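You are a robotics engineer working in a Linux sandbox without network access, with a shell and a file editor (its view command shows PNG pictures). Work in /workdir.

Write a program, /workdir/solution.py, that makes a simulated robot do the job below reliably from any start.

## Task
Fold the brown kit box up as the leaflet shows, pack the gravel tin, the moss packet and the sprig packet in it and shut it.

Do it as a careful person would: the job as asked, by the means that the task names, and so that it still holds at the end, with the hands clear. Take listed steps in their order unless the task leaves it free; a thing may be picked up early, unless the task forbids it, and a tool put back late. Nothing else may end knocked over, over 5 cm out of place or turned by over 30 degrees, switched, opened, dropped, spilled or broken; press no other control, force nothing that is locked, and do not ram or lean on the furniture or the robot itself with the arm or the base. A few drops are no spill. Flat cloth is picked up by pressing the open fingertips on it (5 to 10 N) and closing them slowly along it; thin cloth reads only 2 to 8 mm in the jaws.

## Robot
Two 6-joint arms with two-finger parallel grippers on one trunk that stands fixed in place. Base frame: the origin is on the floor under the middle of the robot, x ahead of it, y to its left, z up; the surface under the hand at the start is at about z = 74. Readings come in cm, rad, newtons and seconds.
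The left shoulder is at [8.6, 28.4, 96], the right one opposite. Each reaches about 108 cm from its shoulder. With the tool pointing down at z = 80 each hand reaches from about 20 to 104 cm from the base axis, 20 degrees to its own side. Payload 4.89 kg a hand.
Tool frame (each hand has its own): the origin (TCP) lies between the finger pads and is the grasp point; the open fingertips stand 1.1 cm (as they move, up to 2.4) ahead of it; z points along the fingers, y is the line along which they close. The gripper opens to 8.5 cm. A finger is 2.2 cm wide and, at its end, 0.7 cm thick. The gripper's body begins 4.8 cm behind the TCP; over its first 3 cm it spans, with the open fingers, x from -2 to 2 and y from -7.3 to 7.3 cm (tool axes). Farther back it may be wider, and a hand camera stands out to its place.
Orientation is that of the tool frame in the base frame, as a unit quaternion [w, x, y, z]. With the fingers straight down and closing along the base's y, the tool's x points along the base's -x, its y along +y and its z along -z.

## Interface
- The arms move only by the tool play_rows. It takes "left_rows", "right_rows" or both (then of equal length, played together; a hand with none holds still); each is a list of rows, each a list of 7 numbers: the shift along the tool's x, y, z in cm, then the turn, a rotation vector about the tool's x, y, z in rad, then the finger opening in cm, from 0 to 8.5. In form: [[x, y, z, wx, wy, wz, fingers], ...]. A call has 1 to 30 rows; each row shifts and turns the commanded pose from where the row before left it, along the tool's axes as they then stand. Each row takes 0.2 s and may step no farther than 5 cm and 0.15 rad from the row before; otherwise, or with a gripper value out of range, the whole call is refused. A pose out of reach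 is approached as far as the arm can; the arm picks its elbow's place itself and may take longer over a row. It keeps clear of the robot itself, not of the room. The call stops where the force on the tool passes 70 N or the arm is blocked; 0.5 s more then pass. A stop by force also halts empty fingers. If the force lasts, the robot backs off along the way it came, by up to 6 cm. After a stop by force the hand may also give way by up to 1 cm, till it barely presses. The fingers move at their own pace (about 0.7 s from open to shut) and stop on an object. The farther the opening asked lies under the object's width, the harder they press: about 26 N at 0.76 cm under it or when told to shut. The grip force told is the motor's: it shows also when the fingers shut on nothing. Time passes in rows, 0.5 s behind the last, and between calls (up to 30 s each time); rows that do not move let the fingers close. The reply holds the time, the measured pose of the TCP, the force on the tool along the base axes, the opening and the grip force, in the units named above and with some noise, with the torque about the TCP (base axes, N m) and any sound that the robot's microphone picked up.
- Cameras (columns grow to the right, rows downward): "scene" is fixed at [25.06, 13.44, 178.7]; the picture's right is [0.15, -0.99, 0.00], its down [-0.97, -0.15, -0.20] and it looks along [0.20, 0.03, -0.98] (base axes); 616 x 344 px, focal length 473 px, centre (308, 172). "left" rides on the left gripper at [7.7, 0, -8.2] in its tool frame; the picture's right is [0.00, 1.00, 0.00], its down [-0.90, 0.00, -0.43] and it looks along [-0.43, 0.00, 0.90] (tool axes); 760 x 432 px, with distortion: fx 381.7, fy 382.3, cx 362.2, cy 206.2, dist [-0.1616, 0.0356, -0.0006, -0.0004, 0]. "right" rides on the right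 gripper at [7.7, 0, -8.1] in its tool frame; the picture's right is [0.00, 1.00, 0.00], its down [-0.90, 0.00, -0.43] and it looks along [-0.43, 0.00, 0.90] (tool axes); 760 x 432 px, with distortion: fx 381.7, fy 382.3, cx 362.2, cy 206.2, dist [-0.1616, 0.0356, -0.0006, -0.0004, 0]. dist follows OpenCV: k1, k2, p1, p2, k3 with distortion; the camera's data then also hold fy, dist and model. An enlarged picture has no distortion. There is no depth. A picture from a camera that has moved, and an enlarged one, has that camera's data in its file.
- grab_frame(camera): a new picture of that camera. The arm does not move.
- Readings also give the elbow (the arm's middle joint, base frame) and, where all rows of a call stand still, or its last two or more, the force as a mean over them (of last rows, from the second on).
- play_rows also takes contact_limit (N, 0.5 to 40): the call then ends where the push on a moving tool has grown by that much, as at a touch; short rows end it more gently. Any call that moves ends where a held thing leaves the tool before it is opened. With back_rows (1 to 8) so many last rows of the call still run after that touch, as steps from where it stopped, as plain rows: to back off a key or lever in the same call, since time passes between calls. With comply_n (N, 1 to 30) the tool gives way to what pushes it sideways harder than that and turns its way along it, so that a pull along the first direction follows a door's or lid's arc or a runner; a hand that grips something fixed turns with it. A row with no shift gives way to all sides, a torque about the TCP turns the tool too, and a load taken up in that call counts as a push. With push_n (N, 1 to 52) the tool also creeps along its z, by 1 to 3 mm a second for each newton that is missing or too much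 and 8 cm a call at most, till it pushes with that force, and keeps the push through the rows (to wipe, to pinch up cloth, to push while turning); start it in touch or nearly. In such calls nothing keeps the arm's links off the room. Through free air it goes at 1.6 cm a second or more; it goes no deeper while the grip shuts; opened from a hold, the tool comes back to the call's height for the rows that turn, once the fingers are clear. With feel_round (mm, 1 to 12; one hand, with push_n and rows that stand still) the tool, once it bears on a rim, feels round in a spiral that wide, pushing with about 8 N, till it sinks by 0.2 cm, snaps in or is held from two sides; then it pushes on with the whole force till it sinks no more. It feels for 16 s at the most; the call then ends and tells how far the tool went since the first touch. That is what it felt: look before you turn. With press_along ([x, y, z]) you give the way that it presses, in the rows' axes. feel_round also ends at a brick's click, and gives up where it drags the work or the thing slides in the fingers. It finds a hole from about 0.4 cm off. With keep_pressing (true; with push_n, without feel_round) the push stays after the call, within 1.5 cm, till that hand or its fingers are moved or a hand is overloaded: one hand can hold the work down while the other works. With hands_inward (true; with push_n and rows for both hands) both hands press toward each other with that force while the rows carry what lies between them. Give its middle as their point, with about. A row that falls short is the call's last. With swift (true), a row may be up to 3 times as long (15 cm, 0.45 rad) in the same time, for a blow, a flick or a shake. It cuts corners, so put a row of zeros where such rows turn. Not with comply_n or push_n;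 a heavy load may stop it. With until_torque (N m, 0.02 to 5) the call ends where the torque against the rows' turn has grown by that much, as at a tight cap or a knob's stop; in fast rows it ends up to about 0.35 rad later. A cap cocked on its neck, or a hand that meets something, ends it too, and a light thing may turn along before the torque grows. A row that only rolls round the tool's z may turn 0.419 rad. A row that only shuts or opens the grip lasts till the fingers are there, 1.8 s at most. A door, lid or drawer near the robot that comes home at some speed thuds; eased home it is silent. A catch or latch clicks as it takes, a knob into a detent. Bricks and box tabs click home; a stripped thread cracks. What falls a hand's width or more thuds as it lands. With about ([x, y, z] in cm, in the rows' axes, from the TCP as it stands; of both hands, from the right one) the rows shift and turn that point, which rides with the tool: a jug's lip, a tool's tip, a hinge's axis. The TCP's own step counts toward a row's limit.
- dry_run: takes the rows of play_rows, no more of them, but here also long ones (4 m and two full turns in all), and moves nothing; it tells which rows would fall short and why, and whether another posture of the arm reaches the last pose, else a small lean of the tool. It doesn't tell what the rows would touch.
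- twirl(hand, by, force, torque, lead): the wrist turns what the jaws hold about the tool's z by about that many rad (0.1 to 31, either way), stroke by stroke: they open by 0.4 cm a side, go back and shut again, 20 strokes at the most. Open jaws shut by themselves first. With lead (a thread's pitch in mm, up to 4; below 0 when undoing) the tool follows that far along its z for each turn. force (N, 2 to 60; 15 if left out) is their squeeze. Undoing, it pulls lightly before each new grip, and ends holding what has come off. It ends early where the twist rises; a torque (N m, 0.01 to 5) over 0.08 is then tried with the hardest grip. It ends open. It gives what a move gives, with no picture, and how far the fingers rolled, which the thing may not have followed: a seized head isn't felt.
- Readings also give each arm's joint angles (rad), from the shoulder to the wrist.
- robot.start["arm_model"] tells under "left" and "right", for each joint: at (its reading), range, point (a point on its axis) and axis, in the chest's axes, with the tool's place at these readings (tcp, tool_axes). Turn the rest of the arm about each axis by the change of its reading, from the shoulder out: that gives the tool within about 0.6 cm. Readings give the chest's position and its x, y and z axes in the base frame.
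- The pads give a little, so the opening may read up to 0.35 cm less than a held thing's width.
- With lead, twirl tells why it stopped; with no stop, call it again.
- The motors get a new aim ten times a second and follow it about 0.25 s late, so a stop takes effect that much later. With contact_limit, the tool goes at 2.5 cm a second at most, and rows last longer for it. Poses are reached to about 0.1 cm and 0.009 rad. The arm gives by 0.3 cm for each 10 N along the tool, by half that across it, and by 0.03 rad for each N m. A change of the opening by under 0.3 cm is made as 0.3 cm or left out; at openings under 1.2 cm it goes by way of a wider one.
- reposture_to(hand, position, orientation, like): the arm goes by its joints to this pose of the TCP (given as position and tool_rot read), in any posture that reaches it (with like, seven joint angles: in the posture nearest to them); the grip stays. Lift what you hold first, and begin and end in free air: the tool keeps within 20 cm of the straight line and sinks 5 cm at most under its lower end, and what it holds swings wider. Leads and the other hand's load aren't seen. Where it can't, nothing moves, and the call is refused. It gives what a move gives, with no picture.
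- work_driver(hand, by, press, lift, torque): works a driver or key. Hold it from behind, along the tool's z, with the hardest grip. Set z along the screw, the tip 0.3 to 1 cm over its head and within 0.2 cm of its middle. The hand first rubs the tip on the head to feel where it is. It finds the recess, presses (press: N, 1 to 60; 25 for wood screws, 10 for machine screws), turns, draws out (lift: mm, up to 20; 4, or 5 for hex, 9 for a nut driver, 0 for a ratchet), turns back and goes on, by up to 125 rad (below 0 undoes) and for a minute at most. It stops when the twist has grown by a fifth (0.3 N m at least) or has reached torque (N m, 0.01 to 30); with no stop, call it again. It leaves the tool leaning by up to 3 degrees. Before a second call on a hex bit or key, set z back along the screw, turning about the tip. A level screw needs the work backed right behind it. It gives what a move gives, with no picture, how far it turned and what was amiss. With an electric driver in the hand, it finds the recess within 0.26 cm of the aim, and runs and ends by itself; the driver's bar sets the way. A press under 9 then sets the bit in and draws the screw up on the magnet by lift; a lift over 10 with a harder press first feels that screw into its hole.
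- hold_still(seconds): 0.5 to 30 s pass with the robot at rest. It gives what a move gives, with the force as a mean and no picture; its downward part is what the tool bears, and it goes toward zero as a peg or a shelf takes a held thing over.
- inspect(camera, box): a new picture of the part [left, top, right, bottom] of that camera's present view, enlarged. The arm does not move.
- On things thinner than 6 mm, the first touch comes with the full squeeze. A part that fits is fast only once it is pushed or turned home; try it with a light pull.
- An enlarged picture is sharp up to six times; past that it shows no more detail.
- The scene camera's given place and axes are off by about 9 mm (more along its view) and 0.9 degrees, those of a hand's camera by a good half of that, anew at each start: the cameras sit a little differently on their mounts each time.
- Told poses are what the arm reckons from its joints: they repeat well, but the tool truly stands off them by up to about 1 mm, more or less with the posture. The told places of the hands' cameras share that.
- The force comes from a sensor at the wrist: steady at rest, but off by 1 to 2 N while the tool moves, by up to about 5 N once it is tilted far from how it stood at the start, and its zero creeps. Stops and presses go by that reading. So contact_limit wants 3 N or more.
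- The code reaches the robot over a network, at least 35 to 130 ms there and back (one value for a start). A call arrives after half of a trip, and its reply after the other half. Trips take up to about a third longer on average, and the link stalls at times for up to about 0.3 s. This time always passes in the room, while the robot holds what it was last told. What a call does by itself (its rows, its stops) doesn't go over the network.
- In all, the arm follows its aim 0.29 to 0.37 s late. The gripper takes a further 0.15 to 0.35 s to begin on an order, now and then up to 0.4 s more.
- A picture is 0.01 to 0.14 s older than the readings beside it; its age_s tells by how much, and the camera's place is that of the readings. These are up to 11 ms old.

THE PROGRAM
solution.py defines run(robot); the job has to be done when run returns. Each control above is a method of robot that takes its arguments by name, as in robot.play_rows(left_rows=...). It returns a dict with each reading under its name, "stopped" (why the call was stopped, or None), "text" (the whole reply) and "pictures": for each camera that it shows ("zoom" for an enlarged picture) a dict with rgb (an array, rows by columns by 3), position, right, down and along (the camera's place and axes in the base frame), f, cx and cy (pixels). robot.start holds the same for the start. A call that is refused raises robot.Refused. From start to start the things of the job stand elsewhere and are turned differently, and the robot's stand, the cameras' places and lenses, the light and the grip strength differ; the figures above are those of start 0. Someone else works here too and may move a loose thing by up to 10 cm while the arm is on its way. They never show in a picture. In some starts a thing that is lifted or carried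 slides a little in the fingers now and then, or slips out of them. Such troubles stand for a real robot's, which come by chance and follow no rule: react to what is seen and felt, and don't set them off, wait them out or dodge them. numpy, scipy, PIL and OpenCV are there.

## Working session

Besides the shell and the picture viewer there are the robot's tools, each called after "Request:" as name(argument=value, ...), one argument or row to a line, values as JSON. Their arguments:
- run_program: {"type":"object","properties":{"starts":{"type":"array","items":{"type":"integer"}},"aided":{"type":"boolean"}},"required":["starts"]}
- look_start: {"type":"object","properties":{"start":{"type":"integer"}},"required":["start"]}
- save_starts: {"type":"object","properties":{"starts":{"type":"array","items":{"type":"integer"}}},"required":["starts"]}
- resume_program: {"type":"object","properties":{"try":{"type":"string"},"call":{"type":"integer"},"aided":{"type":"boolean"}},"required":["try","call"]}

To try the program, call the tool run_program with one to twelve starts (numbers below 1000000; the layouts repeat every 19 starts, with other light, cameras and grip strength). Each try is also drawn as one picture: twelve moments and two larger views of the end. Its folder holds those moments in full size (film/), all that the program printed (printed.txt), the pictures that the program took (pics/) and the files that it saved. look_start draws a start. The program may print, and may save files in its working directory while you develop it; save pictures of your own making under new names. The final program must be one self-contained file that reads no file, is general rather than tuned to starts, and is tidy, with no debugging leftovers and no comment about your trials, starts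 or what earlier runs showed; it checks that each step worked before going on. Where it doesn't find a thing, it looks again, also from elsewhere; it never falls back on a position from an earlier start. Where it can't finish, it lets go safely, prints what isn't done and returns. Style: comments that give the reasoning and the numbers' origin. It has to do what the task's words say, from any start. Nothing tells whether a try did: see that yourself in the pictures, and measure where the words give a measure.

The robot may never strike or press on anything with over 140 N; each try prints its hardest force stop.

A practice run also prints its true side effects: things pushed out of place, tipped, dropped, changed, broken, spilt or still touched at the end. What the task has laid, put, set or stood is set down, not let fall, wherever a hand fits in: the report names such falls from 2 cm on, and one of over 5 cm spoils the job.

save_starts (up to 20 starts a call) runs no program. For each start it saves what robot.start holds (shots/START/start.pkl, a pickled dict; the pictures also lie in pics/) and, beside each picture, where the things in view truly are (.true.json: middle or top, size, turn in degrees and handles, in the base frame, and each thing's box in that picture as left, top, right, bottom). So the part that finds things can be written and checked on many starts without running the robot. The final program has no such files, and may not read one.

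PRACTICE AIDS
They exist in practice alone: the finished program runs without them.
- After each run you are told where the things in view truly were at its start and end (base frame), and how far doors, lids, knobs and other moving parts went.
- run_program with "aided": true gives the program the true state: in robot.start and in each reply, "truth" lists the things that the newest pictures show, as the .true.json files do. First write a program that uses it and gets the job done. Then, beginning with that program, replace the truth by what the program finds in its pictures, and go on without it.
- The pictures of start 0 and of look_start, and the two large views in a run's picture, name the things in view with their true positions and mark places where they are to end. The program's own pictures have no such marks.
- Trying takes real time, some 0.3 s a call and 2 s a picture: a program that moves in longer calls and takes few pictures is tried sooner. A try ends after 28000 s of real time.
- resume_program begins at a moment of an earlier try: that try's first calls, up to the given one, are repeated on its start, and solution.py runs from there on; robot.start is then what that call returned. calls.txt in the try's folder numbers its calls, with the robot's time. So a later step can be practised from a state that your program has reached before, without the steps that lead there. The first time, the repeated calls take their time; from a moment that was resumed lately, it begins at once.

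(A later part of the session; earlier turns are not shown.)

Request:
run_program(
  starts=[51,52,53,54,55,56,57,58,59,60],
)

```text
start 51: the program ran to its end; ended at 744 s after 366 calls; force stops 0; side effects: none; picture: runs/109_start51/film.png
truly, at the start (base frame, cm): brown kit box middle [47.8, 20.5, 74.1], turned -13.0 degrees; gravel tin middle [77.2, 0.4, 75.0], turned 99.0 degrees; brown kit box inside top [47.8, 20.6, 74.3], turned -13.0 degrees; moss packet middle [50.8, -11.3, 75.0], turned -8.0 degrees; sprig packet middle [48.8, -25.2, 75.0], turned 23.0 degrees; brown kit box right back ear middle [62.1, 29.7, 74.1], turned to 0.0 degrees (shut 90.0, open 0.0); leaflet middle [85.1, 40.6, 87.3], turned -92.0 degrees; brown kit box right side middle [59.3, 17.8, 74.1], turned to 0.0 degrees (shut 90.0, open 0.0); brown kit box right lid wing middle [63.8, 41.9, 74.1], turned to 0.0 degrees (shut 90.0, open 0.0); brown kit box back wall middle [50.6, 32.5, 74.1], turned to -0.0 degrees (shut 90.0, open 0.0); brown kit box lid middle [53.2, 44.0, 74.1], turned to 0.0 degrees (shut 90.0, open 0.0); brown kit box right front ear middle [56.6, 5.9, 74.1], turned to -0.0 degrees (shut 90.0, open 0.0); brown kit box front wall middle [45.0, 8.4, 74.1], turned to -0.0 degrees (shut 90.0, open 0.0); brown kit box left back ear middle [39.1, 35.0, 74.1], turned to 0.0 degrees (shut 90.0, open 0.0); brown kit box lid flap middle [55.8, 55.0, 74.1], turned to 0.0 degrees (shut 90.0, open 0.0); brown kit box wall top middle [44.4, 5.5, 74.1], turned to -0.0 degrees (shut 90.0, open 0.0)
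truly, at the end (base frame, cm): brown kit box wall top middle [54.2, -17.7, 79.4], turned to 94.4 degrees (shut 90.0, open 0.0); brown kit box front wall middle [54.2, -18.1, 76.8], turned to 89.5 degrees (shut 90.0, open 0.0); brown kit box inner wall middle [54.2, -17.4, 76.8], turned to 86.0 degrees (shut 90.0, open 0.0); brown kit box lid flap middle [54.2, -16.9, 76.8], turned to 84.7 degrees (shut 90.0, open 0.0); brown kit box lid middle [54.2, -7.7, 79.2], turned to 93.7 degrees (shut 90.0, open 0.0); brown kit box right lid wing middle [62.9, -8.0, 77.1], turned to 90.7 degrees (shut 90.0, open 0.0); brown kit box right side middle [63.3, -8.4, 76.8], turned to 90.8 degrees (shut 90.0, open 0.0); brown kit box left lid wing middle [45.5, -8.0, 77.1], turned to 88.5 degrees (shut 90.0, open 0.0); brown kit box left side middle [45.1, -8.4, 76.8], turned to 89.7 degrees (shut 90.0, open 0.0); brown kit box back wall middle [54.2, 1.4, 76.8], turned to 87.7 degrees (shut 90.0, open 0.0); leaflet middle [85.1, 40.6, 87.3], turned -92.0 degrees
truly, parts that move: brown kit box right back ear turns from 90 (shut) to 0 (open) degrees: 0 at the start, -0.2 to 150.2 on the way, 89.5 at the end; brown kit box right side turns from 90 (shut) to 0 (open) degrees: 0 at the start, 0 to 133.6 on the way, 90.8 at the end; brown kit box right lid wing turns from 90 (shut) to 0 (open) degrees: 0 at the start, 0 to 155.5 on the way, 90.7 at the end; brown kit box back wall turns from 90 (shut) to 0 (open) degrees: -0 at the start, -0.2 to 90.5 on the way, 87.7 at the end; brown kit box lid turns from 90 (shut) to 0 (open) degrees: 0 at the start, -2.5 to 93.7 on the way, 93.7 at the end; brown kit box right front ear turns from 90 (shut) to 0 (open) degrees: -0 at the start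, -0 to 138.9 on the way, 89.6 at the end; brown kit box front wall turns from 90 (shut) to 0 (open) degrees: -0 at the start, -0 to 91.2 on the way, 89.5 at the end; brown kit box left back ear turns from 90 (shut) to 0 (open) degrees: 0 at the start, 0 to 149.9 on the way, 89.5 at the end
The box is folded, packed and shut.

start 52: the program ran to its end; ended at 775 s after 377 calls; force stops 0; side effects: none; picture: runs/109_start52/film.png
truly, at the start (base frame, cm): brown kit box middle [50.1, 9.6, 74.1], turned 34.0 degrees; gravel tin middle [42.7, -23.3, 75.0], turned 85.0 degrees; brown kit box inside top [50.0, 9.7, 74.3], turned 34.0 degrees; moss packet middle [55.3, -26.7, 75.0], turned 72.0 degrees; sprig packet middle [36.8, -31.5, 75.0], turned 164.0 degrees; brown kit box front wall middle [56.9, -0.6, 74.1], turned to -0.0 degrees (shut 90.0, open 0.0); brown kit box wall top middle [58.6, -3.1, 74.1], turned to -0.0 degrees (shut 90.0, open 0.0); brown kit box right front ear middle [66.7, 6.0, 74.1], turned to -0.0 degrees (shut 90.0, open 0.0); brown kit box right side middle [59.9, 16.2, 74.1], turned to -0.0 degrees (shut 90.0, open 0.0); brown kit box inner wall middle [60.2, -5.6, 74.1], turned to -0.0 degrees (shut 90.0, open 0.0); brown kit box left front ear middle [47.1, -7.2, 74.1], turned to -0.0 degrees (shut 90.0, open 0.0); brown kit box left side middle [40.3, 3.0, 74.1], turned to 0.0 degrees (shut 90.0, open 0.0); brown kit box back wall middle [43.2, 19.8, 74.1], turned to -0.0 degrees (shut 90.0, open 0.0); brown kit box right back ear middle [53.1, 26.3, 74.1], turned to 0.0 degrees (shut 90.0, open 0.0); brown kit box left back ear middle [33.5, 13.2, 74.1], turned to 0.0 degrees (shut 90.0, open 0.0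); leaflet middle [87.4, 13.1, 87.3], turned -87.0 degrees
truly, at the end (base frame, cm): brown kit box wall top middle [49.1, -16.9, 79.4], turned to 94.1 degrees (shut 90.0, open 0.0); brown kit box front wall middle [49.1, -17.2, 76.8], turned to 89.5 degrees (shut 90.0, open 0.0); brown kit box lid flap middle [49.1, -16.1, 77.0], turned to 85.3 degrees (shut 90.0, open 0.0); brown kit box inner wall middle [49.1, -16.5, 76.8], turned to 86.3 degrees (shut 90.0, open 0.0); brown kit box lid middle [49.2, -6.8, 79.3], turned to 93.1 degrees (shut 90.0, open 0.0); brown kit box right lid wing middle [57.8, -7.2, 77.2], turned to 90.4 degrees (shut 90.0, open 0.0); brown kit box right side middle [58.3, -7.6, 76.8], turned to 89.7 degrees (shut 90.0, open 0.0); brown kit box left lid wing middle [40.4, -7.1, 77.2], turned to 89.7 degrees (shut 90.0, open 0.0); brown kit box left side middle [40.0, -7.5, 76.8], turned to 89.7 degrees (shut 90.0, open 0.0); brown kit box back wall middle [49.2, 2.2, 76.8], turned to 87.7 degrees (shut 90.0, open 0.0); leaflet middle [87.4, 13.1, 87.3], turned -87.0 degrees
truly, parts that move: brown kit box front wall turns from 90 (shut) to 0 (open) degrees: -0 at the start, -0 to 91 on the way, 89.5 at the end; brown kit box wall top turns from 90 (shut) to 0 (open) degrees: -0 at the start, -0 to 97.2 on the way, 94.1 at the end; brown kit box right front ear turns from 90 (shut) to 0 (open) degrees: -0 at the start, -0 to 138.8 on the way, 89.6 at the end; brown kit box right side turns from 90 (shut) to 0 (open) degrees: -0 at the start, -0 to 130.5 on the way, 89.7 at the end; brown kit box inner wall turns from 90 (shut) to 0 (open) degrees: -0 at the start, -0 to 109.2 on the way, 86.3 at the end; brown kit box left front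 ear turns from 90 (shut) to 0 (open) degrees: -0 at the start, -0 to 138 on the way, 89.6 at the end; brown kit box left side turns from 90 (shut) to 0 (open) degrees: 0 at the start, 0 to 131 on the way, 89.7 at the end; brown kit box back wall turns from 90 (shut) to 0 (open) degrees: -0 at the start, -0.2 to 90.5 on the way, 87.7 at the end
The box is folded, packed and shut.

start 53: the program ran to its end; ended at 763 s after 379 calls; force stops 0; side effects: none; picture: runs/109_start53/film.png
truly, at the start (base frame, cm): brown kit box middle [49.5, 11.7, 74.1], turned 23.0 degrees; gravel tin middle [44.3, -18.8, 75.0], turned 84.0 degrees; brown kit box inside top [49.4, 11.8, 74.3], turned 23.0 degrees; moss packet middle [61.5, -25.1, 75.0], turned -62.0 degrees; sprig packet middle [71.5, -23.5, 75.0], turned 159.0 degrees; brown kit box right side middle [60.3, 16.4, 74.1], turned to 0.0 degrees (shut 90.0, open 0.0); brown kit box back wall middle [44.6, 23.0, 74.1], turned to -0.0 degrees (shut 90.0, open 0.0); brown kit box right back ear middle [55.4, 27.6, 74.1], turned to 0.0 degrees (shut 90.0, open 0.0); brown kit box front wall middle [54.4, 0.4, 74.1], turned to -0.0 degrees (shut 90.0, open 0.0); brown kit box right front ear middle [65.2, 5.1, 74.1], turned to -0.0 degrees (shut 90.0, open 0.0); brown kit box left side middle [38.6, 7.0, 74.1], turned to 0.0 degrees (shut 90.0, open 0.0); brown kit box wall top middle [55.5, -2.4, 74.1], turned to -0.0 degrees (shut 90.0, open 0.0); brown kit box left back ear middle [33.8, 18.2, 74.1], turned to 0.0 degrees (shut 90.0, open 0.0); brown kit box inner wall middle [56.7, -5.1, 74.1], turned to -0.0 degrees (shut 90.0, open 0.0); brown kit box left front ear middle [43.5,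 -4.3, 74.1], turned to -0.0 degrees (shut 90.0, open 0.0); brown kit box lid middle [39.9, 33.8, 74.1], turned to 0.0 degrees (shut 90.0, open 0.0)
truly, at the end (base frame, cm): brown kit box wall top middle [54.1, -18.0, 79.4], turned to 92.4 degrees (shut 90.0, open 0.0); brown kit box front wall middle [54.1, -18.3, 76.8], turned to 89.5 degrees (shut 90.0, open 0.0); brown kit box lid flap middle [54.1, -17.2, 77.0], turned to 85.4 degrees (shut 90.0, open 0.0); brown kit box inner wall middle [54.1, -17.7, 76.8], turned to 87.9 degrees (shut 90.0, open 0.0); brown kit box lid middle [54.0, -7.9, 79.3], turned to 93.2 degrees (shut 90.0, open 0.0); brown kit box right lid wing middle [62.7, -8.2, 77.2], turned to 90.2 degrees (shut 90.0, open 0.0); brown kit box right side middle [63.2, -8.6, 76.8], turned to 89.5 degrees (shut 90.0, open 0.0); brown kit box left lid wing middle [45.3, -8.3, 77.2], turned to 89.6 degrees (shut 90.0, open 0.0); brown kit box left side middle [44.9, -8.7, 76.8], turned to 89.5 degrees (shut 90.0, open 0.0); brown kit box back wall middle [54.0, 1.1, 76.8], turned to 87.7 degrees (shut 90.0, open 0.0); leaflet middle [86.2, 13.7, 87.3], turned -88.0 degrees
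truly, parts that move: brown kit box right side turns from 90 (shut) to 0 (open) degrees: 0 at the start, 0 to 131 on the way, 89.5 at the end; brown kit box back wall turns from 90 (shut) to 0 (open) degrees: -0 at the start, -0.2 to 90.5 on the way, 87.7 at the end; brown kit box right back ear turns from 90 (shut) to 0 (open) degrees: 0 at the start, 0 to 150 on the way, 89.5 at the end; brown kit box front wall turns from 90 (shut) to 0 (open) degrees: -0 at the start, -0 to 91.2 on the way, 89.5 at the end; brown kit box right front ear turns from 90 (shut) to 0 (open) degrees: -0 at the start, -0 to 139.9 on the way, 89.6 at the end; brown kit box left side turns from 90 (shut) to 0 (open) degrees: 0 at the start, 0 to 128.9 on the way, 89.5 at the end; brown kit box wall top turns from 90 (shut) to 0 (open) degrees: -0 at the start, -0 to 96.7 on the way, 92.4 at the end; brown kit box left back ear turns from 90 (shut) to 0 (open) degrees: 0 at the start, 0 to 150 on the way, 89.6 at the end
The box is folded, packed and shut.

start 54: the program ran to its end; ended at 811 s after 401 calls; force stops 0; side effects: none; picture: runs/109_start54/film.png
truly, at the start (base frame, cm): brown kit box middle [50.8, 7.8, 74.1], turned 14.0 degrees; gravel tin middle [41.0, -22.1, 75.0], turned -45.0 degrees; brown kit box inside top [50.8, 7.9, 74.3], turned 14.0 degrees; moss packet middle [55.9, -33.4, 75.0], turned 128.0 degrees; sprig packet middle [51.4, -21.4, 75.0], turned -57.0 degrees; brown kit box right side middle [62.3, 10.6, 74.1], turned to 0.0 degrees (shut 90.0, open 0.0); brown kit box back wall middle [47.9, 19.7, 74.1], turned to -0.0 degrees (shut 90.0, open 0.0); brown kit box right back ear middle [59.3, 22.5, 74.1], turned to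 0.0 degrees (shut 90.0, open 0.0); brown kit box front wall middle [53.8, -4.2, 74.1], turned to -0.0 degrees (shut 90.0, open 0.0); brown kit box right front ear middle [65.2, -1.3, 74.1], turned to -0.0 degrees (shut 90.0, open 0.0); brown kit box left side middle [39.4, 4.9, 74.1], turned to 0.0 degrees (shut 90.0, open 0.0); brown kit box wall top middle [54.5, -7.1, 74.1], turned to -0.0 degrees (shut 90.0, open 0.0); leaflet middle [81.3, 2.6, 87.3], turned -100.0 degrees; brown kit box inner wall middle [55.2, -10.0, 74.1], turned to -0.0 degrees (shut 90.0, open 0.0); brown kit box left back ear middle [36.4, 16.8, 74.1], turned to 0.0 degrees (shut 90.0, open 0.0); brown kit box left front ear middle [42.3, -7.0, 74.1], turned to -0.0 degrees (shut 90.0, open 0.0)
truly, at the end (base frame, cm): brown kit box wall top middle [48.5, -17.4, 79.4], turned to 94.6 degrees (shut 90.0, open 0.0); brown kit box front wall middle [48.5, -17.7, 76.8], turned to 89.5 degrees (shut 90.0, open 0.0); brown kit box lid flap middle [48.5, -16.6, 77.0], turned to 85.2 degrees (shut 90.0, open 0.0); brown kit box inner wall middle [48.5, -17.0, 76.8], turned to 85.8 degrees (shut 90.0, open 0.0); brown kit box lid middle [48.7, -7.3, 79.3], turned to 93.2 degrees (shut 90.0, open 0.0); brown kit box right lid wing middle [57.4, -7.8, 77.2], turned to 90.0 degrees (shut 90.0, open 0.0); brown kit box right side middle [57.9, -8.2, 76.8], turned to 90.2 degrees (shut 90.0, open 0.0); brown kit box left lid wing middle [40.0, -7.5, 77.2], turned to 88.9 degrees (shut 90.0, open 0.0); brown kit box left side middle [39.6, -7.8, 76.8], turned to 89.8 degrees (shut 90.0, open 0.0); brown kit box back wall middle [48.9, 1.7, 76.8], turned to 87.7 degrees (shut 90.0, open 0.0); leaflet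 middle [81.3, 2.6, 87.3], turned -100.0 degrees
truly, parts that move: brown kit box right side turns from 90 (shut) to 0 (open) degrees: 0 at the start, 0 to 131.9 on the way, 90.2 at the end; brown kit box back wall turns from 90 (shut) to 0 (open) degrees: -0 at the start, -0.2 to 90.5 on the way, 87.7 at the end; brown kit box right back ear turns from 90 (shut) to 0 (open) degrees: 0 at the start, -0.1 to 151.3 on the way, 89.5 at the end; brown kit box front wall turns from 90 (shut) to 0 (open) degrees: -0 at the start, -0 to 91.2 on the way, 89.5 at the end; brown kit box right front ear turns from 90 (shut) to 0 (open) degrees: -0 at the start, -0 to 138.2 on the way, 89.6 at the end; brown kit box left side turns from 90 (shut) to 0 (open) degrees: 0 at the start, 0 to 128.2 on the way, 89.8 at the end; brown kit box wall top turns from 90 (shut) to 0 (open) degrees: -0 at the start, -0 to 97 on the way, 94.6 at the end; brown kit box inner wall turns from 90 (shut) to 0 (open) degrees: -0 at the start, -0 to 109.1 on the way, 85.8 at the end
Trying again: the sprig packet is not between the fingers
The box is folded, packed and shut.

start 55: the program ran to its end; ended at 743 s after 360 calls; force stops 0; side effects: none; picture: runs/109_start55/film.png
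truly, at the start (base frame, cm): brown kit box middle [40.2, 20.3, 74.1], turned 7.0 degrees; gravel tin middle [43.5, -18.3, 75.0], turned -66.0 degrees; brown kit box inside top [40.2, 20.5, 74.3], turned 7.0 degrees; moss packet middle [28.2, -1.8, 75.0], turned -167.0 degrees; sprig packet middle [53.0, -11.2, 75.0], turned 172.0 degrees; leaflet middle [71.2, 27.4, 87.3], turned -79.0 degrees; brown kit box right back ear middle [50.4, 34.0, 74.1], turned to 0.0 degrees (shut 90.0, open 0.0); brown kit box right side middle [51.9, 21.8, 74.1], turned to 0.0 degrees (shut 90.0, open 0.0); brown kit box right front ear middle [53.5, 9.7, 74.1], turned to -0.0 degrees (shut 90.0, open 0.0); brown kit box right lid wing middle [47.8, 46.0, 74.1], turned to 0.0 degrees (shut 90.0, open 0.0); brown kit box back wall middle [38.7, 32.6, 74.1], turned to -0.0 degrees (shut 90.0, open 0.0); brown kit box inner wall middle [42.5, 2.2, 74.1], turned to -0.0 degrees (shut 90.0, open 0.0); brown kit box wall top middle [42.1, 5.1, 74.1], turned to -0.0 degrees (shut 90.0, open 0.0); brown kit box lid middle [37.2, 44.3, 74.1], turned to 0.0 degrees (shut 90.0, open 0.0); brown kit box front wall middle [41.8, 8.1, 74.1], turned to -0.0 degrees (shut 90.0, open 0.0); brown kit box left front ear middle [30.0, 6.7, 74.1], turned to -0.0 degrees (shut 90.0, open 0.0)
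truly, at the end (base frame, cm): brown kit box wall top middle [39.3, -17.7, 79.4], turned to 94.2 degrees (shut 90.0, open 0.0); brown kit box front wall middle [39.3, -18.0, 76.8], turned to 89.5 degrees (shut 90.0, open 0.0); brown kit box lid flap middle [39.3, -16.9, 77.0], turned to 85.2 degrees (shut 90.0, open 0.0); brown kit box inner wall middle [39.3, -17.3, 76.8], turned to 86.3 degrees (shut 90.0, open 0.0); brown kit box lid middle [39.5, -7.6, 79.3], turned to 93.2 degrees (shut 90.0, open 0.0); brown kit box right lid wing middle [48.1, -8.1, 77.2], turned to 91.2 degrees (shut 90.0, open 0.0); brown kit box right side middle [48.6, -8.5, 76.8], turned to 90.2 degrees (shut 90.0, open 0.0); brown kit box left lid wing middle [30.8, -7.8, 77.2], turned to 90.3 degrees (shut 90.0, open 0.0); brown kit box left side middle [30.3, -8.1, 76.8], turned to 89.7 degrees (shut 90.0, open 0.0); brown kit box back wall middle [39.6, 1.5, 76.8], turned to 87.7 degrees (shut 90.0, open 0.0); leaflet middle [71.2, 27.4, 87.3], turned -79.0 degrees
truly, parts that move: brown kit box right back ear turns from 90 (shut) to 0 (open) degrees: 0 at the start, 0 to 151.6 on the way, 89.5 at the end; brown kit box right side turns from 90 (shut) to 0 (open) degrees: 0 at the start, 0 to 130.4 on the way, 90.2 at the end; brown kit box right front ear turns from 90 (shut) to 0 (open) degrees: -0 at the start, -0 to 139.8 on the way, 89.6 at the end; brown kit box right lid wing turns from 90 (shut) to 0 (open) degrees: 0 at the start, 0 to 156.5 on the way, 91.2 at the end; brown kit box back wall turns from 90 (shut) to 0 (open) degrees: -0 at the start, -0.2 to 90.7 on the way, 87.7 at the end; brown kit box inner wall turns from 90 (shut) to 0 (open) degrees: -0 at the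 start, -0 to 108.7 on the way, 86.3 at the end; brown kit box wall top turns from 90 (shut) to 0 (open) degrees: -0 at the start, -0 to 97.2 on the way, 94.2 at the end; brown kit box lid turns from 90 (shut) to 0 (open) degrees: 0 at the start, -2.5 to 93.2 on the way, 93.2 at the end
The box is folded, packed and shut.

start 56: the program ran to its end; ended at 210 s after 141 calls; force stops 0; side effects: none; picture: runs/109_start56/film.png
truly, at the start (base frame, cm): brown kit box middle [41.8, 15.2, 74.1], turned 1.0 degrees; gravel tin middle [63.1, -3.5, 75.0], turned -141.0 degrees; brown kit box inside top [41.8, 15.3, 74.3], turned 1.0 degrees; moss packet middle [28.7, -17.5, 75.0], turned 40.0 degrees; sprig packet middle [40.0, -13.3, 75.0], turned 44.0 degrees; leaflet middle [69.4, 34.9, 87.3], turned -96.0 degrees; brown kit box right side middle [53.6, 15.4, 74.1], turned to 0.0 degrees (shut 90.0, open 0.0); brown kit box right back ear middle [53.3, 27.7, 74.1], turned to 0.0 degrees (shut 90.0, open 0.0); brown kit box right front ear middle [53.9, 3.2, 74.1], turned to -0.0 degrees (shut 90.0, open 0.0); brown kit box back wall middle [41.5, 27.5, 74.1], turned to -0.0 degrees (shut 90.0, open 0.0); brown kit box right lid wing middle [52.1, 39.9, 74.1], turned to 0.0 degrees (shut 90.0, open 0.0); brown kit box front wall middle [42.1, 2.8, 74.1], turned to -0.0 degrees (shut 90.0, open 0.0); brown kit box inner wall middle [42.2, -3.1, 74.1], turned to -0.0 degrees (shut 90.0, open 0.0); brown kit box wall top middle [42.2, -0.2, 74.1], turned to -0.0 degrees (shut 90.0, open 0.0); brown kit box lid middle [41.3, 39.3, 74.1], turned to 0.0 degrees (shut 90.0, open 0.0); brown kit box left side middle [30.0, 14.9, 74.1], turned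 to 0.0 degrees (shut 90.0, open 0.0)
truly, at the end (base frame, cm): brown kit box middle [30.5, 24.8, 74.1], turned 0.0 degrees; gravel tin middle [63.1, -3.5, 75.0], turned -141.0 degrees; brown kit box inside top [30.5, 24.9, 74.3], turned 0.0 degrees; moss packet middle [28.7, -17.5, 75.0], turned 40.0 degrees; sprig packet middle [40.0, -13.3, 75.0], turned 44.0 degrees; brown kit box inner wall middle [30.4, 6.5, 74.2], turned to 0.0 degrees (shut 90.0, open 0.0); brown kit box wall top middle [30.4, 9.4, 74.2], turned to -0.0 degrees (shut 90.0, open 0.0); brown kit box back wall middle [30.5, 37.1, 74.1], turned to -0.0 degrees (shut 90.0, open 0.0); brown kit box front wall middle [30.5, 12.4, 74.2], turned to 0.0 degrees (shut 90.0, open 0.0); brown kit box right back ear middle [42.3, 37.0, 74.2], turned to 0.1 degrees (shut 90.0, open 0.0); brown kit box left back ear middle [18.7, 37.1, 74.2], turned to 0.3 degrees (shut 90.0, open 0.0); brown kit box right front ear middle [42.3, 12.5, 74.2], turned to 0.0 degrees (shut 90.0, open 0.0); brown kit box left front ear middle [18.7, 12.5, 74.2], turned to -0.0 degrees (shut 90.0, open 0.0); brown kit box right side middle [42.3, 24.7, 74.2], turned to 0.1 degrees (shut 90.0, open 0.0); brown kit box left side middle [18.7, 24.8, 74.2], turned to 0.1 degrees (shut 90.0, open 0.0); brown kit box lid middle [30.6, 48.9, 74.1], turned to 0.0 degrees (shut 90.0, open 0.0)
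truly, parts that move: brown kit box right side turns from 90 (shut) to 0 (open) degrees: 0 at the start, 0 to 0.1 on the way, 0.1 at the end; brown kit box right back ear turns from 90 (shut) to 0 (open) degrees: 0 at the start, 0 to 0.1 on the way, 0.1 at the end; brown kit box right front ear turns from 90 (shut) to 0 (open) degrees: -0 at the start, -0 to -0 on the way, 0 at the end; brown kit box back wall turns from 90 (shut) to 0 (open) degrees: -0 at the start, -0 to -0 on the way, -0 at the end; brown kit box right lid wing turns from 90 (shut) to 0 (open) degrees: 0 at the start, 0 to 0.3 on the way, 0.3 at the end; brown kit box front wall turns from 90 (shut) to 0 (open) degrees: -0 at the start, -0 to -0 on the way, 0 at the end; brown kit box inner wall turns from 90 (shut) to 0 (open) degrees: -0 at the start, -0 to 0.3 on the way, 0 at the end; brown kit box wall top turns from 90 (shut) to 0 (open) degrees: -0 at the start, -0.1 to -0 on the way, -0 at the end
Trouble in square_up: left hand out of reach, approached as far as the arm can: row 8 (row 8: the arm would meet the robot's body; short by 0.3 cm and 0.0 rad)
Trouble in raise_sides: left hand out of reach, approached as far as the arm can: row 6 (row 6: the arm would meet the robot's body; short by 0.4 cm and 0.0 rad)
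Trouble in raise_sides: left hand out of reach, approached as far as the arm can: row 6 (row 6: the arm would meet the robot's body; short by 0.4 cm and 0.0 rad)
Trouble in raise_sides: left hand out of reach, approached as far as the arm can: row 6 (row 6: the arm would meet the robot's body; short by 0.5 cm and 0.0 rad)
Trouble in raise_sides: left hand out of reach, approached as far as the arm can: row 6 (row 6: the arm would meet the robot's body; short by 0.4 cm and 0.0 rad)
Not done: raise_sides, fold_front_ears, fold_back_ears, roll_front_wall, raise_back_wall, pack, draw_tray_over, fold_wings_and_flap, shut

start 57: the program ran to its end; ended at 763 s after 367 calls; force stops 0; side effects: none; picture: runs/109_start57/film.png
truly, at the start (base frame, cm): brown kit box middle [42.5, 22.5, 74.1], turned -8.0 degrees; gravel tin middle [48.6, -15.0, 75.0], turned -128.0 degrees; brown kit box inside top [42.5, 22.7, 74.3], turned -8.0 degrees; moss packet middle [36.6, -18.9, 75.0], turned 28.0 degrees; sprig packet middle [67.0, -2.5, 75.0], turned -123.0 degrees; leaflet middle [77.9, 28.3, 87.3], turned -91.0 degrees; brown kit box right back ear middle [56.0, 32.9, 74.1], turned to 0.0 degrees (shut 90.0, open 0.0); brown kit box right side middle [54.2, 20.8, 74.1], turned to 0.0 degrees (shut 90.0, open 0.0); brown kit box back wall middle [44.3, 34.7, 74.1], turned to -0.0 degrees (shut 90.0, open 0.0); brown kit box right lid wing middle [56.8, 45.1, 74.1], turned to 0.0 degrees (shut 90.0, open 0.0); brown kit box right front ear middle [52.4, 8.6, 74.1], turned to -0.0 degrees (shut 90.0, open 0.0); brown kit box lid middle [46.0, 46.4, 74.1], turned to 0.0 degrees (shut 90.0, open 0.0); brown kit box front wall middle [40.7,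 10.3, 74.1], turned to -0.0 degrees (shut 90.0, open 0.0); brown kit box wall top middle [40.2, 7.4, 74.1], turned to -0.0 degrees (shut 90.0, open 0.0); brown kit box left back ear middle [32.6, 36.4, 74.1], turned to 0.0 degrees (shut 90.0, open 0.0); brown kit box left side middle [30.8, 24.2, 74.1], turned to 0.0 degrees (shut 90.0, open 0.0)
truly, at the end (base frame, cm): brown kit box wall top middle [48.4, -17.1, 79.4], turned to 94.2 degrees (shut 90.0, open 0.0); brown kit box front wall middle [48.4, -17.4, 76.8], turned to 89.5 degrees (shut 90.0, open 0.0); brown kit box inner wall middle [48.4, -16.7, 76.8], turned to 86.2 degrees (shut 90.0, open 0.0); brown kit box lid flap middle [48.5, -16.3, 76.8], turned to 84.7 degrees (shut 90.0, open 0.0); brown kit box lid middle [48.6, -7.0, 79.2], turned to 93.8 degrees (shut 90.0, open 0.0); brown kit box right lid wing middle [57.2, -7.4, 77.1], turned to 90.4 degrees (shut 90.0, open 0.0); brown kit box right side middle [57.7, -7.8, 76.8], turned to 89.8 degrees (shut 90.0, open 0.0); brown kit box left lid wing middle [39.9, -7.2, 77.1], turned to 89.9 degrees (shut 90.0, open 0.0); brown kit box left side middle [39.4, -7.6, 76.8], turned to 89.8 degrees (shut 90.0, open 0.0); brown kit box back wall middle [48.7, 2.0, 76.8], turned to 87.7 degrees (shut 90.0, open 0.0); leaflet middle [77.9, 28.3, 87.3], turned -91.0 degrees
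truly, parts that move: brown kit box right back ear turns from 90 (shut) to 0 (open) degrees: 0 at the start, -0.1 to 150.4 on the way, 89.5 at the end; brown kit box right side turns from 90 (shut) to 0 (open) degrees: 0 at the start, 0 to 131.4 on the way, 89.8 at the end; brown kit box back wall turns from 90 (shut) to 0 (open) degrees: -0 at the start, -0.2 to 90.5 on the way, 87.7 at the end; brown kit box right lid wing turns from 90 (shut) to 0 (open) degrees: 0 at the start, 0 to 155.1 on the way, 90.4 at the end; brown kit box right front ear turns from 90 (shut) to 0 (open) degrees: -0 at the start, -0 to 140.3 on the way, 89.6 at the end; brown kit box lid turns from 90 (shut) to 0 (open) degrees: 0 at the start, -2.5 to 93.8 on the way, 93.8 at the end; brown kit box front wall turns from 90 (shut) to 0 (open) degrees: -0 at the start, -0 to 91.2 on the way, 89.5 at the end; brown kit box wall top turns from 90 (shut) to 0 (open) degrees: -0 at the start, -0 to 97.1 on the way, 94.2 at the end
The box is folded, packed and shut.

start 58: the program ran to its end; ended at 742 s after 361 calls; force stops 0; side effects: none; picture: runs/109_start58/film.png
truly, at the start (base frame, cm): brown kit box middle [39.5, 20.8, 74.1], turned 13.0 degrees; gravel tin middle [27.6, -5.4, 75.0], turned -50.0 degrees; brown kit box inside top [39.4, 21.0, 74.3], turned 13.0 degrees; moss packet middle [38.3, -8.5, 75.0], turned -53.0 degrees; sprig packet middle [56.5, -13.7, 75.0], turned -90.0 degrees; leaflet middle [73.6, 33.7, 87.3], turned -98.0 degrees; brown kit box right side middle [51.0, 23.6, 74.1], turned to 0.0 degrees (shut 90.0, open 0.0); brown kit box right back ear middle [48.1, 35.5, 74.1], turned to 0.0 degrees (shut 90.0, open 0.0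); brown kit box right front ear middle [53.8, 11.6, 74.1], turned to -0.0 degrees (shut 90.0, open 0.0); brown kit box back wall middle [36.6, 32.8, 74.1], turned to -0.0 degrees (shut 90.0, open 0.0); brown kit box right lid wing middle [44.3, 47.1, 74.1], turned to 0.0 degrees (shut 90.0, open 0.0); brown kit box front wall middle [42.3, 8.8, 74.1], turned to -0.0 degrees (shut 90.0, open 0.0); brown kit box wall top middle [43.0, 5.9, 74.1], turned to -0.0 degrees (shut 90.0, open 0.0); brown kit box inner wall middle [43.7, 3.1, 74.1], turned to -0.0 degrees (shut 90.0, open 0.0); brown kit box lid middle [33.9, 44.3, 74.1], turned to 0.0 degrees (shut 90.0, open 0.0); brown kit box left side middle [28.0, 18.1, 74.1], turned to 0.0 degrees (shut 90.0, open 0.0)
truly, at the end (base frame, cm): brown kit box wall top middle [42.8, -16.8, 79.4], turned to 94.2 degrees (shut 90.0, open 0.0); brown kit box front wall middle [42.8, -17.2, 76.8], turned to 89.5 degrees (shut 90.0, open 0.0); brown kit box lid flap middle [42.8, -16.1, 76.9], turned to 85.2 degrees (shut 90.0, open 0.0); brown kit box inner wall middle [42.8, -16.5, 76.8], turned to 86.1 degrees (shut 90.0, open 0.0); brown kit box lid middle [42.8, -6.8, 79.3], turned to 93.4 degrees (shut 90.0, open 0.0); brown kit box right lid wing middle [51.4, -7.1, 77.2], turned to 91.3 degrees (shut 90.0, open 0.0); brown kit box right side middle [52.0, -7.5, 76.8], turned to 89.7 degrees (shut 90.0, open 0.0); brown kit box left lid wing middle [34.1, -7.1, 77.2], turned to 89.9 degrees (shut 90.0, open 0.0); brown kit box left side middle [33.6, -7.5, 76.8], turned to 89.7 degrees (shut 90.0, open 0.0); brown kit box back wall middle [42.8, 2.3, 76.8], turned to 87.7 degrees (shut 90.0, open 0.0); leaflet middle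 [73.6, 33.7, 87.3], turned -98.0 degrees
truly, parts that move: brown kit box right side turns from 90 (shut) to 0 (open) degrees: 0 at the start, 0 to 132.6 on the way, 89.7 at the end; brown kit box right back ear turns from 90 (shut) to 0 (open) degrees: 0 at the start, -0.2 to 149.1 on the way, 89.5 at the end; brown kit box right front ear turns from 90 (shut) to 0 (open) degrees: -0 at the start, -0 to 138.2 on the way, 89.6 at the end; brown kit box back wall turns from 90 (shut) to 0 (open) degrees: -0 at the start, -0.2 to 90.8 on the way, 87.7 at the end; brown kit box right lid wing turns from 90 (shut) to 0 (open) degrees: 0 at the start, 0 to 156.7 on the way, 91.3 at the end; brown kit box front wall turns from 90 (shut) to 0 (open) degrees: -0 at the start, -0 to 91.2 on the way, 89.5 at the end; brown kit box wall top turns from 90 (shut) to 0 (open) degrees: -0 at the start, -0 to 97.3 on the way, 94.2 at the end; brown kit box inner wall turns from 90 (shut) to 0 (open) degrees: -0 at the start, -0 to 108.9 on the way, 86.1 at the end
The box is folded, packed and shut.

start 59: the program ran to its end; ended at 792 s after 387 calls; force stops 0; side effects: none; picture: runs/109_start59/film.png
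truly, at the start (base frame, cm): brown kit box middle [38.6, -2.1, 74.1], turned -2.0 degrees; gravel tin middle [53.0, -34.9, 75.0], turned 10.0 degrees; brown kit box inside top [38.6, -1.9, 74.3], turned -2.0 degrees; moss packet middle [32.3, -33.3, 75.0], turned -73.0 degrees; sprig packet middle [59.2, -15.0, 75.0], turned -122.0 degrees; leaflet middle [72.2, 20.8, 87.3], turned -86.0 degrees; brown kit box right back ear middle [50.9, 9.7, 74.1], turned to 0.0 degrees (shut 90.0, open 0.0); brown kit box right side middle [50.4, -2.6, 74.1], turned to 0.0 degrees (shut 90.0, open 0.0); brown kit box right lid wing middle [50.3, 21.9, 74.1], turned to 0.0 degrees (shut 90.0, open 0.0); brown kit box back wall middle [39.1, 10.2, 74.1], turned to -0.0 degrees (shut 90.0, open 0.0); brown kit box right front ear middle [50.0, -14.8, 74.1], turned to -0.0 degrees (shut 90.0, open 0.0); brown kit box lid middle [39.5, 22.0, 74.1], turned to 0.0 degrees (shut 90.0, open 0.0); glue middle [32.0, -79.5, 78.6], turned -90.0 degrees; brown kit box front wall middle [38.2, -14.4, 74.1], turned to -0.0 degrees (shut 90.0, open 0.0); tray middle [45.3, -84.0, 75.4], turned 0.0 degrees; brown kit box inner wall middle [38.0, -20.4, 74.1], turned to -0.0 degrees (shut 90.0, open 0.0)
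truly, at the end (base frame, cm): brown kit box wall top middle [43.8, -17.5, 79.4], turned to 94.6 degrees (shut 90.0, open 0.0); brown kit box front wall middle [43.8, -17.8, 76.8], turned to 89.5 degrees (shut 90.0, open 0.0); brown kit box lid flap middle [43.8, -16.7, 77.0], turned to 85.3 degrees (shut 90.0, open 0.0); brown kit box inner wall middle [43.8, -17.1, 76.8], turned to 85.9 degrees (shut 90.0, open 0.0); brown kit box lid middle [43.8, -7.4, 79.3], turned to 93.1 degrees (shut 90.0, open 0.0); brown kit box right lid wing middle [52.5, -7.7, 77.2], turned to 90.5 degrees (shut 90.0, open 0.0); brown kit box right side middle [52.9, -8.1, 76.8], turned to 90.8 degrees (shut 90.0, open 0.0); brown kit box left lid wing middle [35.1, -7.7, 77.2], turned to 89.9 degrees (shut 90.0, open 0.0); brown kit box left side middle [34.6, -8.1, 76.8], turned to 89.8 degrees (shut 90.0, open 0.0); brown kit box back wall middle [43.8, 1.7, 76.8], turned to 87.7 degrees (shut 90.0, open 0.0); leaflet middle [72.2, 20.8, 87.3], turned -86.0 degrees
truly, parts that move: brown kit box right back ear turns from 90 (shut) to 0 (open) degrees: 0 at the start, -0.2 to 150.2 on the way, 89.5 at the end; brown kit box right side turns from 90 (shut) to 0 (open) degrees: 0 at the start, 0 to 133.6 on the way, 90.8 at the end; brown kit box right lid wing turns from 90 (shut) to 0 (open) degrees: 0 at the start, 0 to 155 on the way, 90.5 at the end; brown kit box back wall turns from 90 (shut) to 0 (open) degrees: -0 at the start, -0.2 to 90.5 on the way, 87.7 at the end; brown kit box right front ear turns from 90 (shut) to 0 (open) degrees: -0 at the start, -0 to 138.1 on the way, 89.6 at the end; brown kit box lid turns from 90 (shut) to 0 (open) degrees: 0 at the start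, -2.5 to 93.1 on the way, 93.1 at the end; brown kit box front wall turns from 90 (shut) to 0 (open) degrees: -0 at the start, -0 to 91.2 on the way, 89.5 at the end; brown kit box inner wall turns from 90 (shut) to 0 (open) degrees: -0 at the start, -0.1 to 108.4 on the way, 85.9 at the end
The box is folded, packed and shut.

start 60: the program ran to its end; ended at 742 s after 360 calls; force stops 0; side effects: none; picture: runs/109_start60/film.png
truly, at the start (base frame, cm): brown kit box middle [42.6, 21.5, 74.1], turned 0.0 degrees; gravel tin middle [31.8, -11.2, 75.0], turned -170.0 degrees; brown kit box inside top [42.6, 21.7, 74.3], turned 0.0 degrees; moss packet middle [42.3, -6.9, 75.0], turned -5.0 degrees; sprig packet middle [63.5, -7.7, 75.0], turned 9.0 degrees; leaflet middle [75.3, 36.8, 87.3], turned -91.0 degrees; brown kit box right back ear middle [54.4, 33.8, 74.1], turned to 0.0 degrees (shut 90.0, open 0.0); brown kit box right lid wing middle [53.3, 46.0, 74.1], turned to 0.0 degrees (shut 90.0, open 0.0); brown kit box right side middle [54.4, 21.5, 74.1], turned to 0.0 degrees (shut 90.0, open 0.0); brown kit box back wall middle [42.6, 33.8, 74.1], turned to -0.0 degrees (shut 90.0, open 0.0); brown kit box lid middle [42.6, 45.6, 74.1], turned to 0.0 degrees (shut 90.0, open 0.0); brown kit box right front ear middle [54.4, 9.3, 74.1], turned to -0.0 degrees (shut 90.0, open 0.0); brown kit box left back ear middle [30.8, 33.8, 74.1], turned to 0.0 degrees (shut 90.0, open 0.0); brown kit box lid flap middle [42.5, 57.0, 74.1], turned to 0.0 degrees (shut 90.0, open 0.0); brown kit box left lid wing middle [31.8, 46.0, 74.1], turned to 0.0 degrees (shut 90.0, open 0.0); brown kit box inner wall middle [42.6, 3.2,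 74.1], turned to -0.0 degrees (shut 90.0, open 0.0)
truly, at the end (base frame, cm): brown kit box wall top middle [46.2, -17.7, 79.4], turned to 93.8 degrees (shut 90.0, open 0.0); brown kit box lid flap middle [46.2, -16.9, 77.1], turned to 86.0 degrees (shut 90.0, open 0.0); brown kit box front wall middle [46.2, -18.0, 76.8], turned to 89.5 degrees (shut 90.0, open 0.0); brown kit box inner wall middle [46.2, -17.4, 76.8], turned to 86.4 degrees (shut 90.0, open 0.0); brown kit box lid middle [46.1, -7.6, 79.4], turned to 92.8 degrees (shut 90.0, open 0.0); brown kit box right lid wing middle [54.8, -7.9, 77.3], turned to 91.1 degrees (shut 90.0, open 0.0); brown kit box right side middle [55.3, -8.3, 76.8], turned to 89.7 degrees (shut 90.0, open 0.0); brown kit box left lid wing middle [37.4, -8.1, 77.3], turned to 89.1 degrees (shut 90.0, open 0.0); brown kit box left side middle [37.0, -8.4, 76.8], turned to 89.7 degrees (shut 90.0, open 0.0); brown kit box back wall middle [46.0, 1.4, 76.8], turned to 87.6 degrees (shut 90.0, open 0.0); leaflet middle [75.3, 36.8, 87.3], turned -91.0 degrees
truly, parts that move: brown kit box right back ear turns from 90 (shut) to 0 (open) degrees: 0 at the start, 0 to 149 on the way, 89.5 at the end; brown kit box right lid wing turns from 90 (shut) to 0 (open) degrees: 0 at the start, 0 to 156.5 on the way, 91.1 at the end; brown kit box right side turns from 90 (shut) to 0 (open) degrees: 0 at the start, 0 to 129.7 on the way, 89.7 at the end; brown kit box back wall turns from 90 (shut) to 0 (open) degrees: -0 at the start, -0.2 to 90.9 on the way, 87.6 at the end; brown kit box lid turns from 90 (shut) to 0 (open) degrees: 0 at the start, -2.5 to 92.8 on the way, 92.8 at the end; brown kit box right front ear turns from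 90 (shut) to 0 (open) degrees: -0 at the start, -0 to 137.3 on the way, 89.6 at the end; brown kit box left back ear turns from 90 (shut) to 0 (open) degrees: 0 at the start, 0 to 152 on the way, 89.5 at the end; brown kit box lid flap turns from 90 (shut) to 0 (open) degrees: 0 at the start, 0 to 110.8 on the way, 86 at the end
The box is folded, packed and shut.
```

View /workdir/runs/109_start56/film.png

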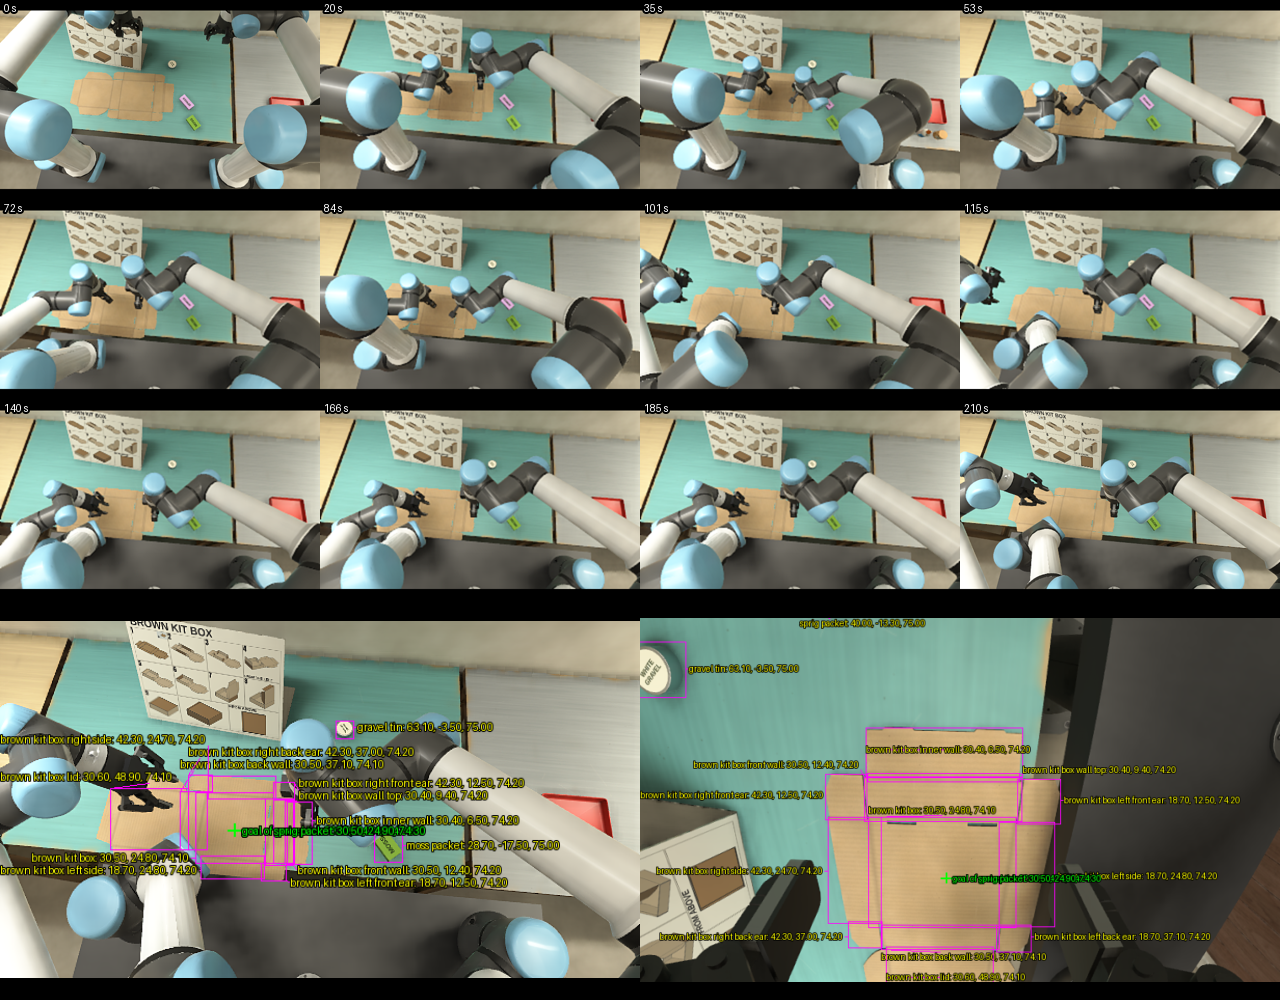

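```bash
cd /workdir && cat runs/109_start56/calls.txt | awk '{printf "%s:%s:%s  ", $1,$2,$4}'; echo; ls runs/109_start56/pics/*.png | xargs -n1 basename | tr '\n' ' '; wc -l src/*; cat mk.py; ls dev
```

```text
1:2.5:play_rows  2:3.6:hold_still  3:3.8:grab_frame  4:3.9:grab_frame  5:5.6:play_rows  6:6.7:hold_still  7:6.8:grab_frame  8:7.0:grab_frame  9:11.5:play_rows  10:12.6:hold_still  11:12.6:grab_frame  12:12.8:grab_frame  13:15.2:play_rows  14:16.3:hold_still  15:20.1:play_rows  16:23.1:play_rows  17:27.4:play_rows  18:28.6:hold_still  19:32.3:play_rows  20:35.3:play_rows  21:42.0:play_rows  22:44.4:play_rows  23:46.0:hold_still  24:47.1:play_rows  25:48.7:play_rows  26:49.7:play_rows  27:51.4:play_rows  28:52.6:play_rows  29:53.9:play_rows  30:55.7:play_rows  31:60.0:play_rows  32:61.1:hold_still  33:61.2:grab_frame  34:61.3:grab_frame  35:63.6:play_rows  36:64.7:hold_still  37:64.8:grab_frame  38:64.9:grab_frame  39:66.5:play_rows  40:67.6:hold_still  41:67.7:grab_frame  42:67.9:grab_frame  43:70.8:play_rows  44:71.9:hold_still  45:75.7:play_rows  46:78.5:play_rows  47:82.7:play_rows  48:83.8:hold_still  49:87.6:play_rows  50:90.4:play_rows  51:93.1:play_rows  52:94.8:play_rows  53:95.7:play_rows  54:99.9:play_rows  55:101.0:hold_still  56:101.1:grab_frame  57:101.2:grab_frame  58:104.8:play_rows  59:105.9:hold_still  60:106.0:grab_frame  61:106.2:grab_frame  62:109.0:play_rows  63:110.1:hold_still  64:110.2:grab_frame  65:110.3:grab_frame  66:113.9:play_rows  67:115.0:hold_still  68:115.0:grab_frame  69:115.2:grab_frame  70:117.3:play_rows  71:118.3:hold_still  72:118.4:grab_frame  73:118.6:grab_frame  74:124.7:play_rows  75:125.8:hold_still  76:125.8:grab_frame  77:126.0:grab_frame  78:133.0:play_rows  79:134.1:hold_still  80:134.2:grab_frame  81:135.5:play_rows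  82:136.6:hold_still  83:138.5:play_rows  84:140.1:hold_still  85:141.3:play_rows  86:142.7:play_rows  87:143.6:play_rows  88:145.2:play_rows  89:146.5:play_rows  90:148.1:play_rows  91:149.8:play_rows  92:150.9:hold_still  93:151.0:grab_frame  94:151.2:grab_frame  95:153.7:play_rows  96:154.7:hold_still  97:154.8:grab_frame  98:156.2:play_rows  99:157.3:hold_still  100:159.3:play_rows  101:160.8:hold_still  102:162.0:play_rows  103:163.2:play_rows  104:164.1:play_rows  105:165.7:play_rows  106:167.1:play_rows  107:168.6:play_rows  108:170.4:play_rows  109:171.4:hold_still  110:171.5:grab_frame  111:171.7:grab_frame  112:174.2:play_rows  113:175.2:hold_still  114:175.3:grab_frame  115:176.6:play_rows  116:177.7:hold_still  117:179.7:play_rows  118:181.3:hold_still  119:182.4:play_rows  120:183.8:play_rows  121:184.8:play_rows  122:186.3:play_rows  123:187.5:play_rows  124:189.1:play_rows  125:191.0:play_rows  126:192.1:hold_still  127:192.2:grab_frame  128:192.4:grab_frame  129:194.8:play_rows  130:195.9:hold_still  131:196.0:grab_frame  132:197.3:play_rows  133:198.4:hold_still  134:200.3:play_rows  135:201.9:hold_still  136:203.1:play_rows  137:204.4:play_rows  138:205.4:play_rows  139:207.0:play_rows  140:208.3:play_rows  141:209.9:play_rows  
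000_left.png 000_right.png 000_scene.png 003_left.png 004_right.png 008_left.png 009_right.png 013_left.png 014_right.png 042_left.png 043_right.png 046_left.png 047_right.png 051_left.png 052_right.png 072_left.png 073_right.png 076_left.png 077_right.png 081_left.png 082_right.png 086_left.png 087_right.png 090_left.png 091_right.png 095_left.png 096_right.png 100_right.png 115_left.png 116_right.png 119_right.png 134_left.png 135_right.png 139_right.png 153_left.png 154_right.png 158_right.png    97 src/a_head.py
  170 src/b_arms.py
   98 src/c_shapes.py
  207 src/d_eyes.py
  176 src/e_scene.py
  846 src/f_job.py
 1594 total
#!/usr/bin/env python3
"""mk.py final | dev [LAST] [RUN START STEP] ; builds solution.py"""
import sys,glob,re,os
src=''.join(open(f).read() for f in sorted(glob.glob('/workdir/src/*.py')))
a=sys.argv[1:]
if a[0]=='dev':
    names=open('/workdir/dev/stepnames.txt').read().split()
    last=a[1] if len(a)>1 and a[1]!='-' else names[-1]; first=names[0]; st=None
    if len(a)>2:
        d=f'/workdir/runs/{int(a[2]):03d}_start{a[3]}'; first=a[4]
        l=[l for l in open(d+'/states.txt') if l.startswith(first+' ')][int(a[5]) if len(a)>5 else 0]
        _,n,st=l.split(' ',2); tot=re.search(r'^end (\d+)',open(d+'/printed.txt').read(),re.M); off=len(open(d+'/calls.txt').readlines())-int(tot.group(1)) if tot else 0; print('resume',os.path.basename(d),'call',int(n)+off,'(offset',off,')')
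    src+=open('/workdir/dev/z_debug.py').read()+f'STEP_NAMES={names!r}\nFIRST={first!r}\nLAST={last!r}\nSTATE={st}\nSAVE={os.environ.get("SAVE","1")}\n'
    if os.path.exists('/workdir/dev/extra.py'): src+=open('/workdir/dev/extra.py').read()
else: src=src.rstrip()+'\n'
open('/workdir/solution.py','w').write(src)
compile(src,'solution.py','exec')
allitems.py
base.py
cal.py
cal2.py
calrun.py
cand.py
cls.py
collect.py
cols.py
data.py
edgeres.py
expo.pkl
expo.py
fitcmp.py
fitfail.py
itemgain.py
kin.py
lay.py
lg.sh
m108.py
mont.py
old094.py
outl.py
outl2.py
pic.py
rect.py
replay.py
src_079
src_089
src_094
src_107
stepnames.txt
steps.py
t1.py
t2.py
t2_046.py
t2_050.py
tincol.py
vt.py
xp.sh
xp_drop.txt
xp_drop2.txt
xp_edge.txt
xp_hold.txt
xp_sample.txt
xpm.py
z_debug.py
```

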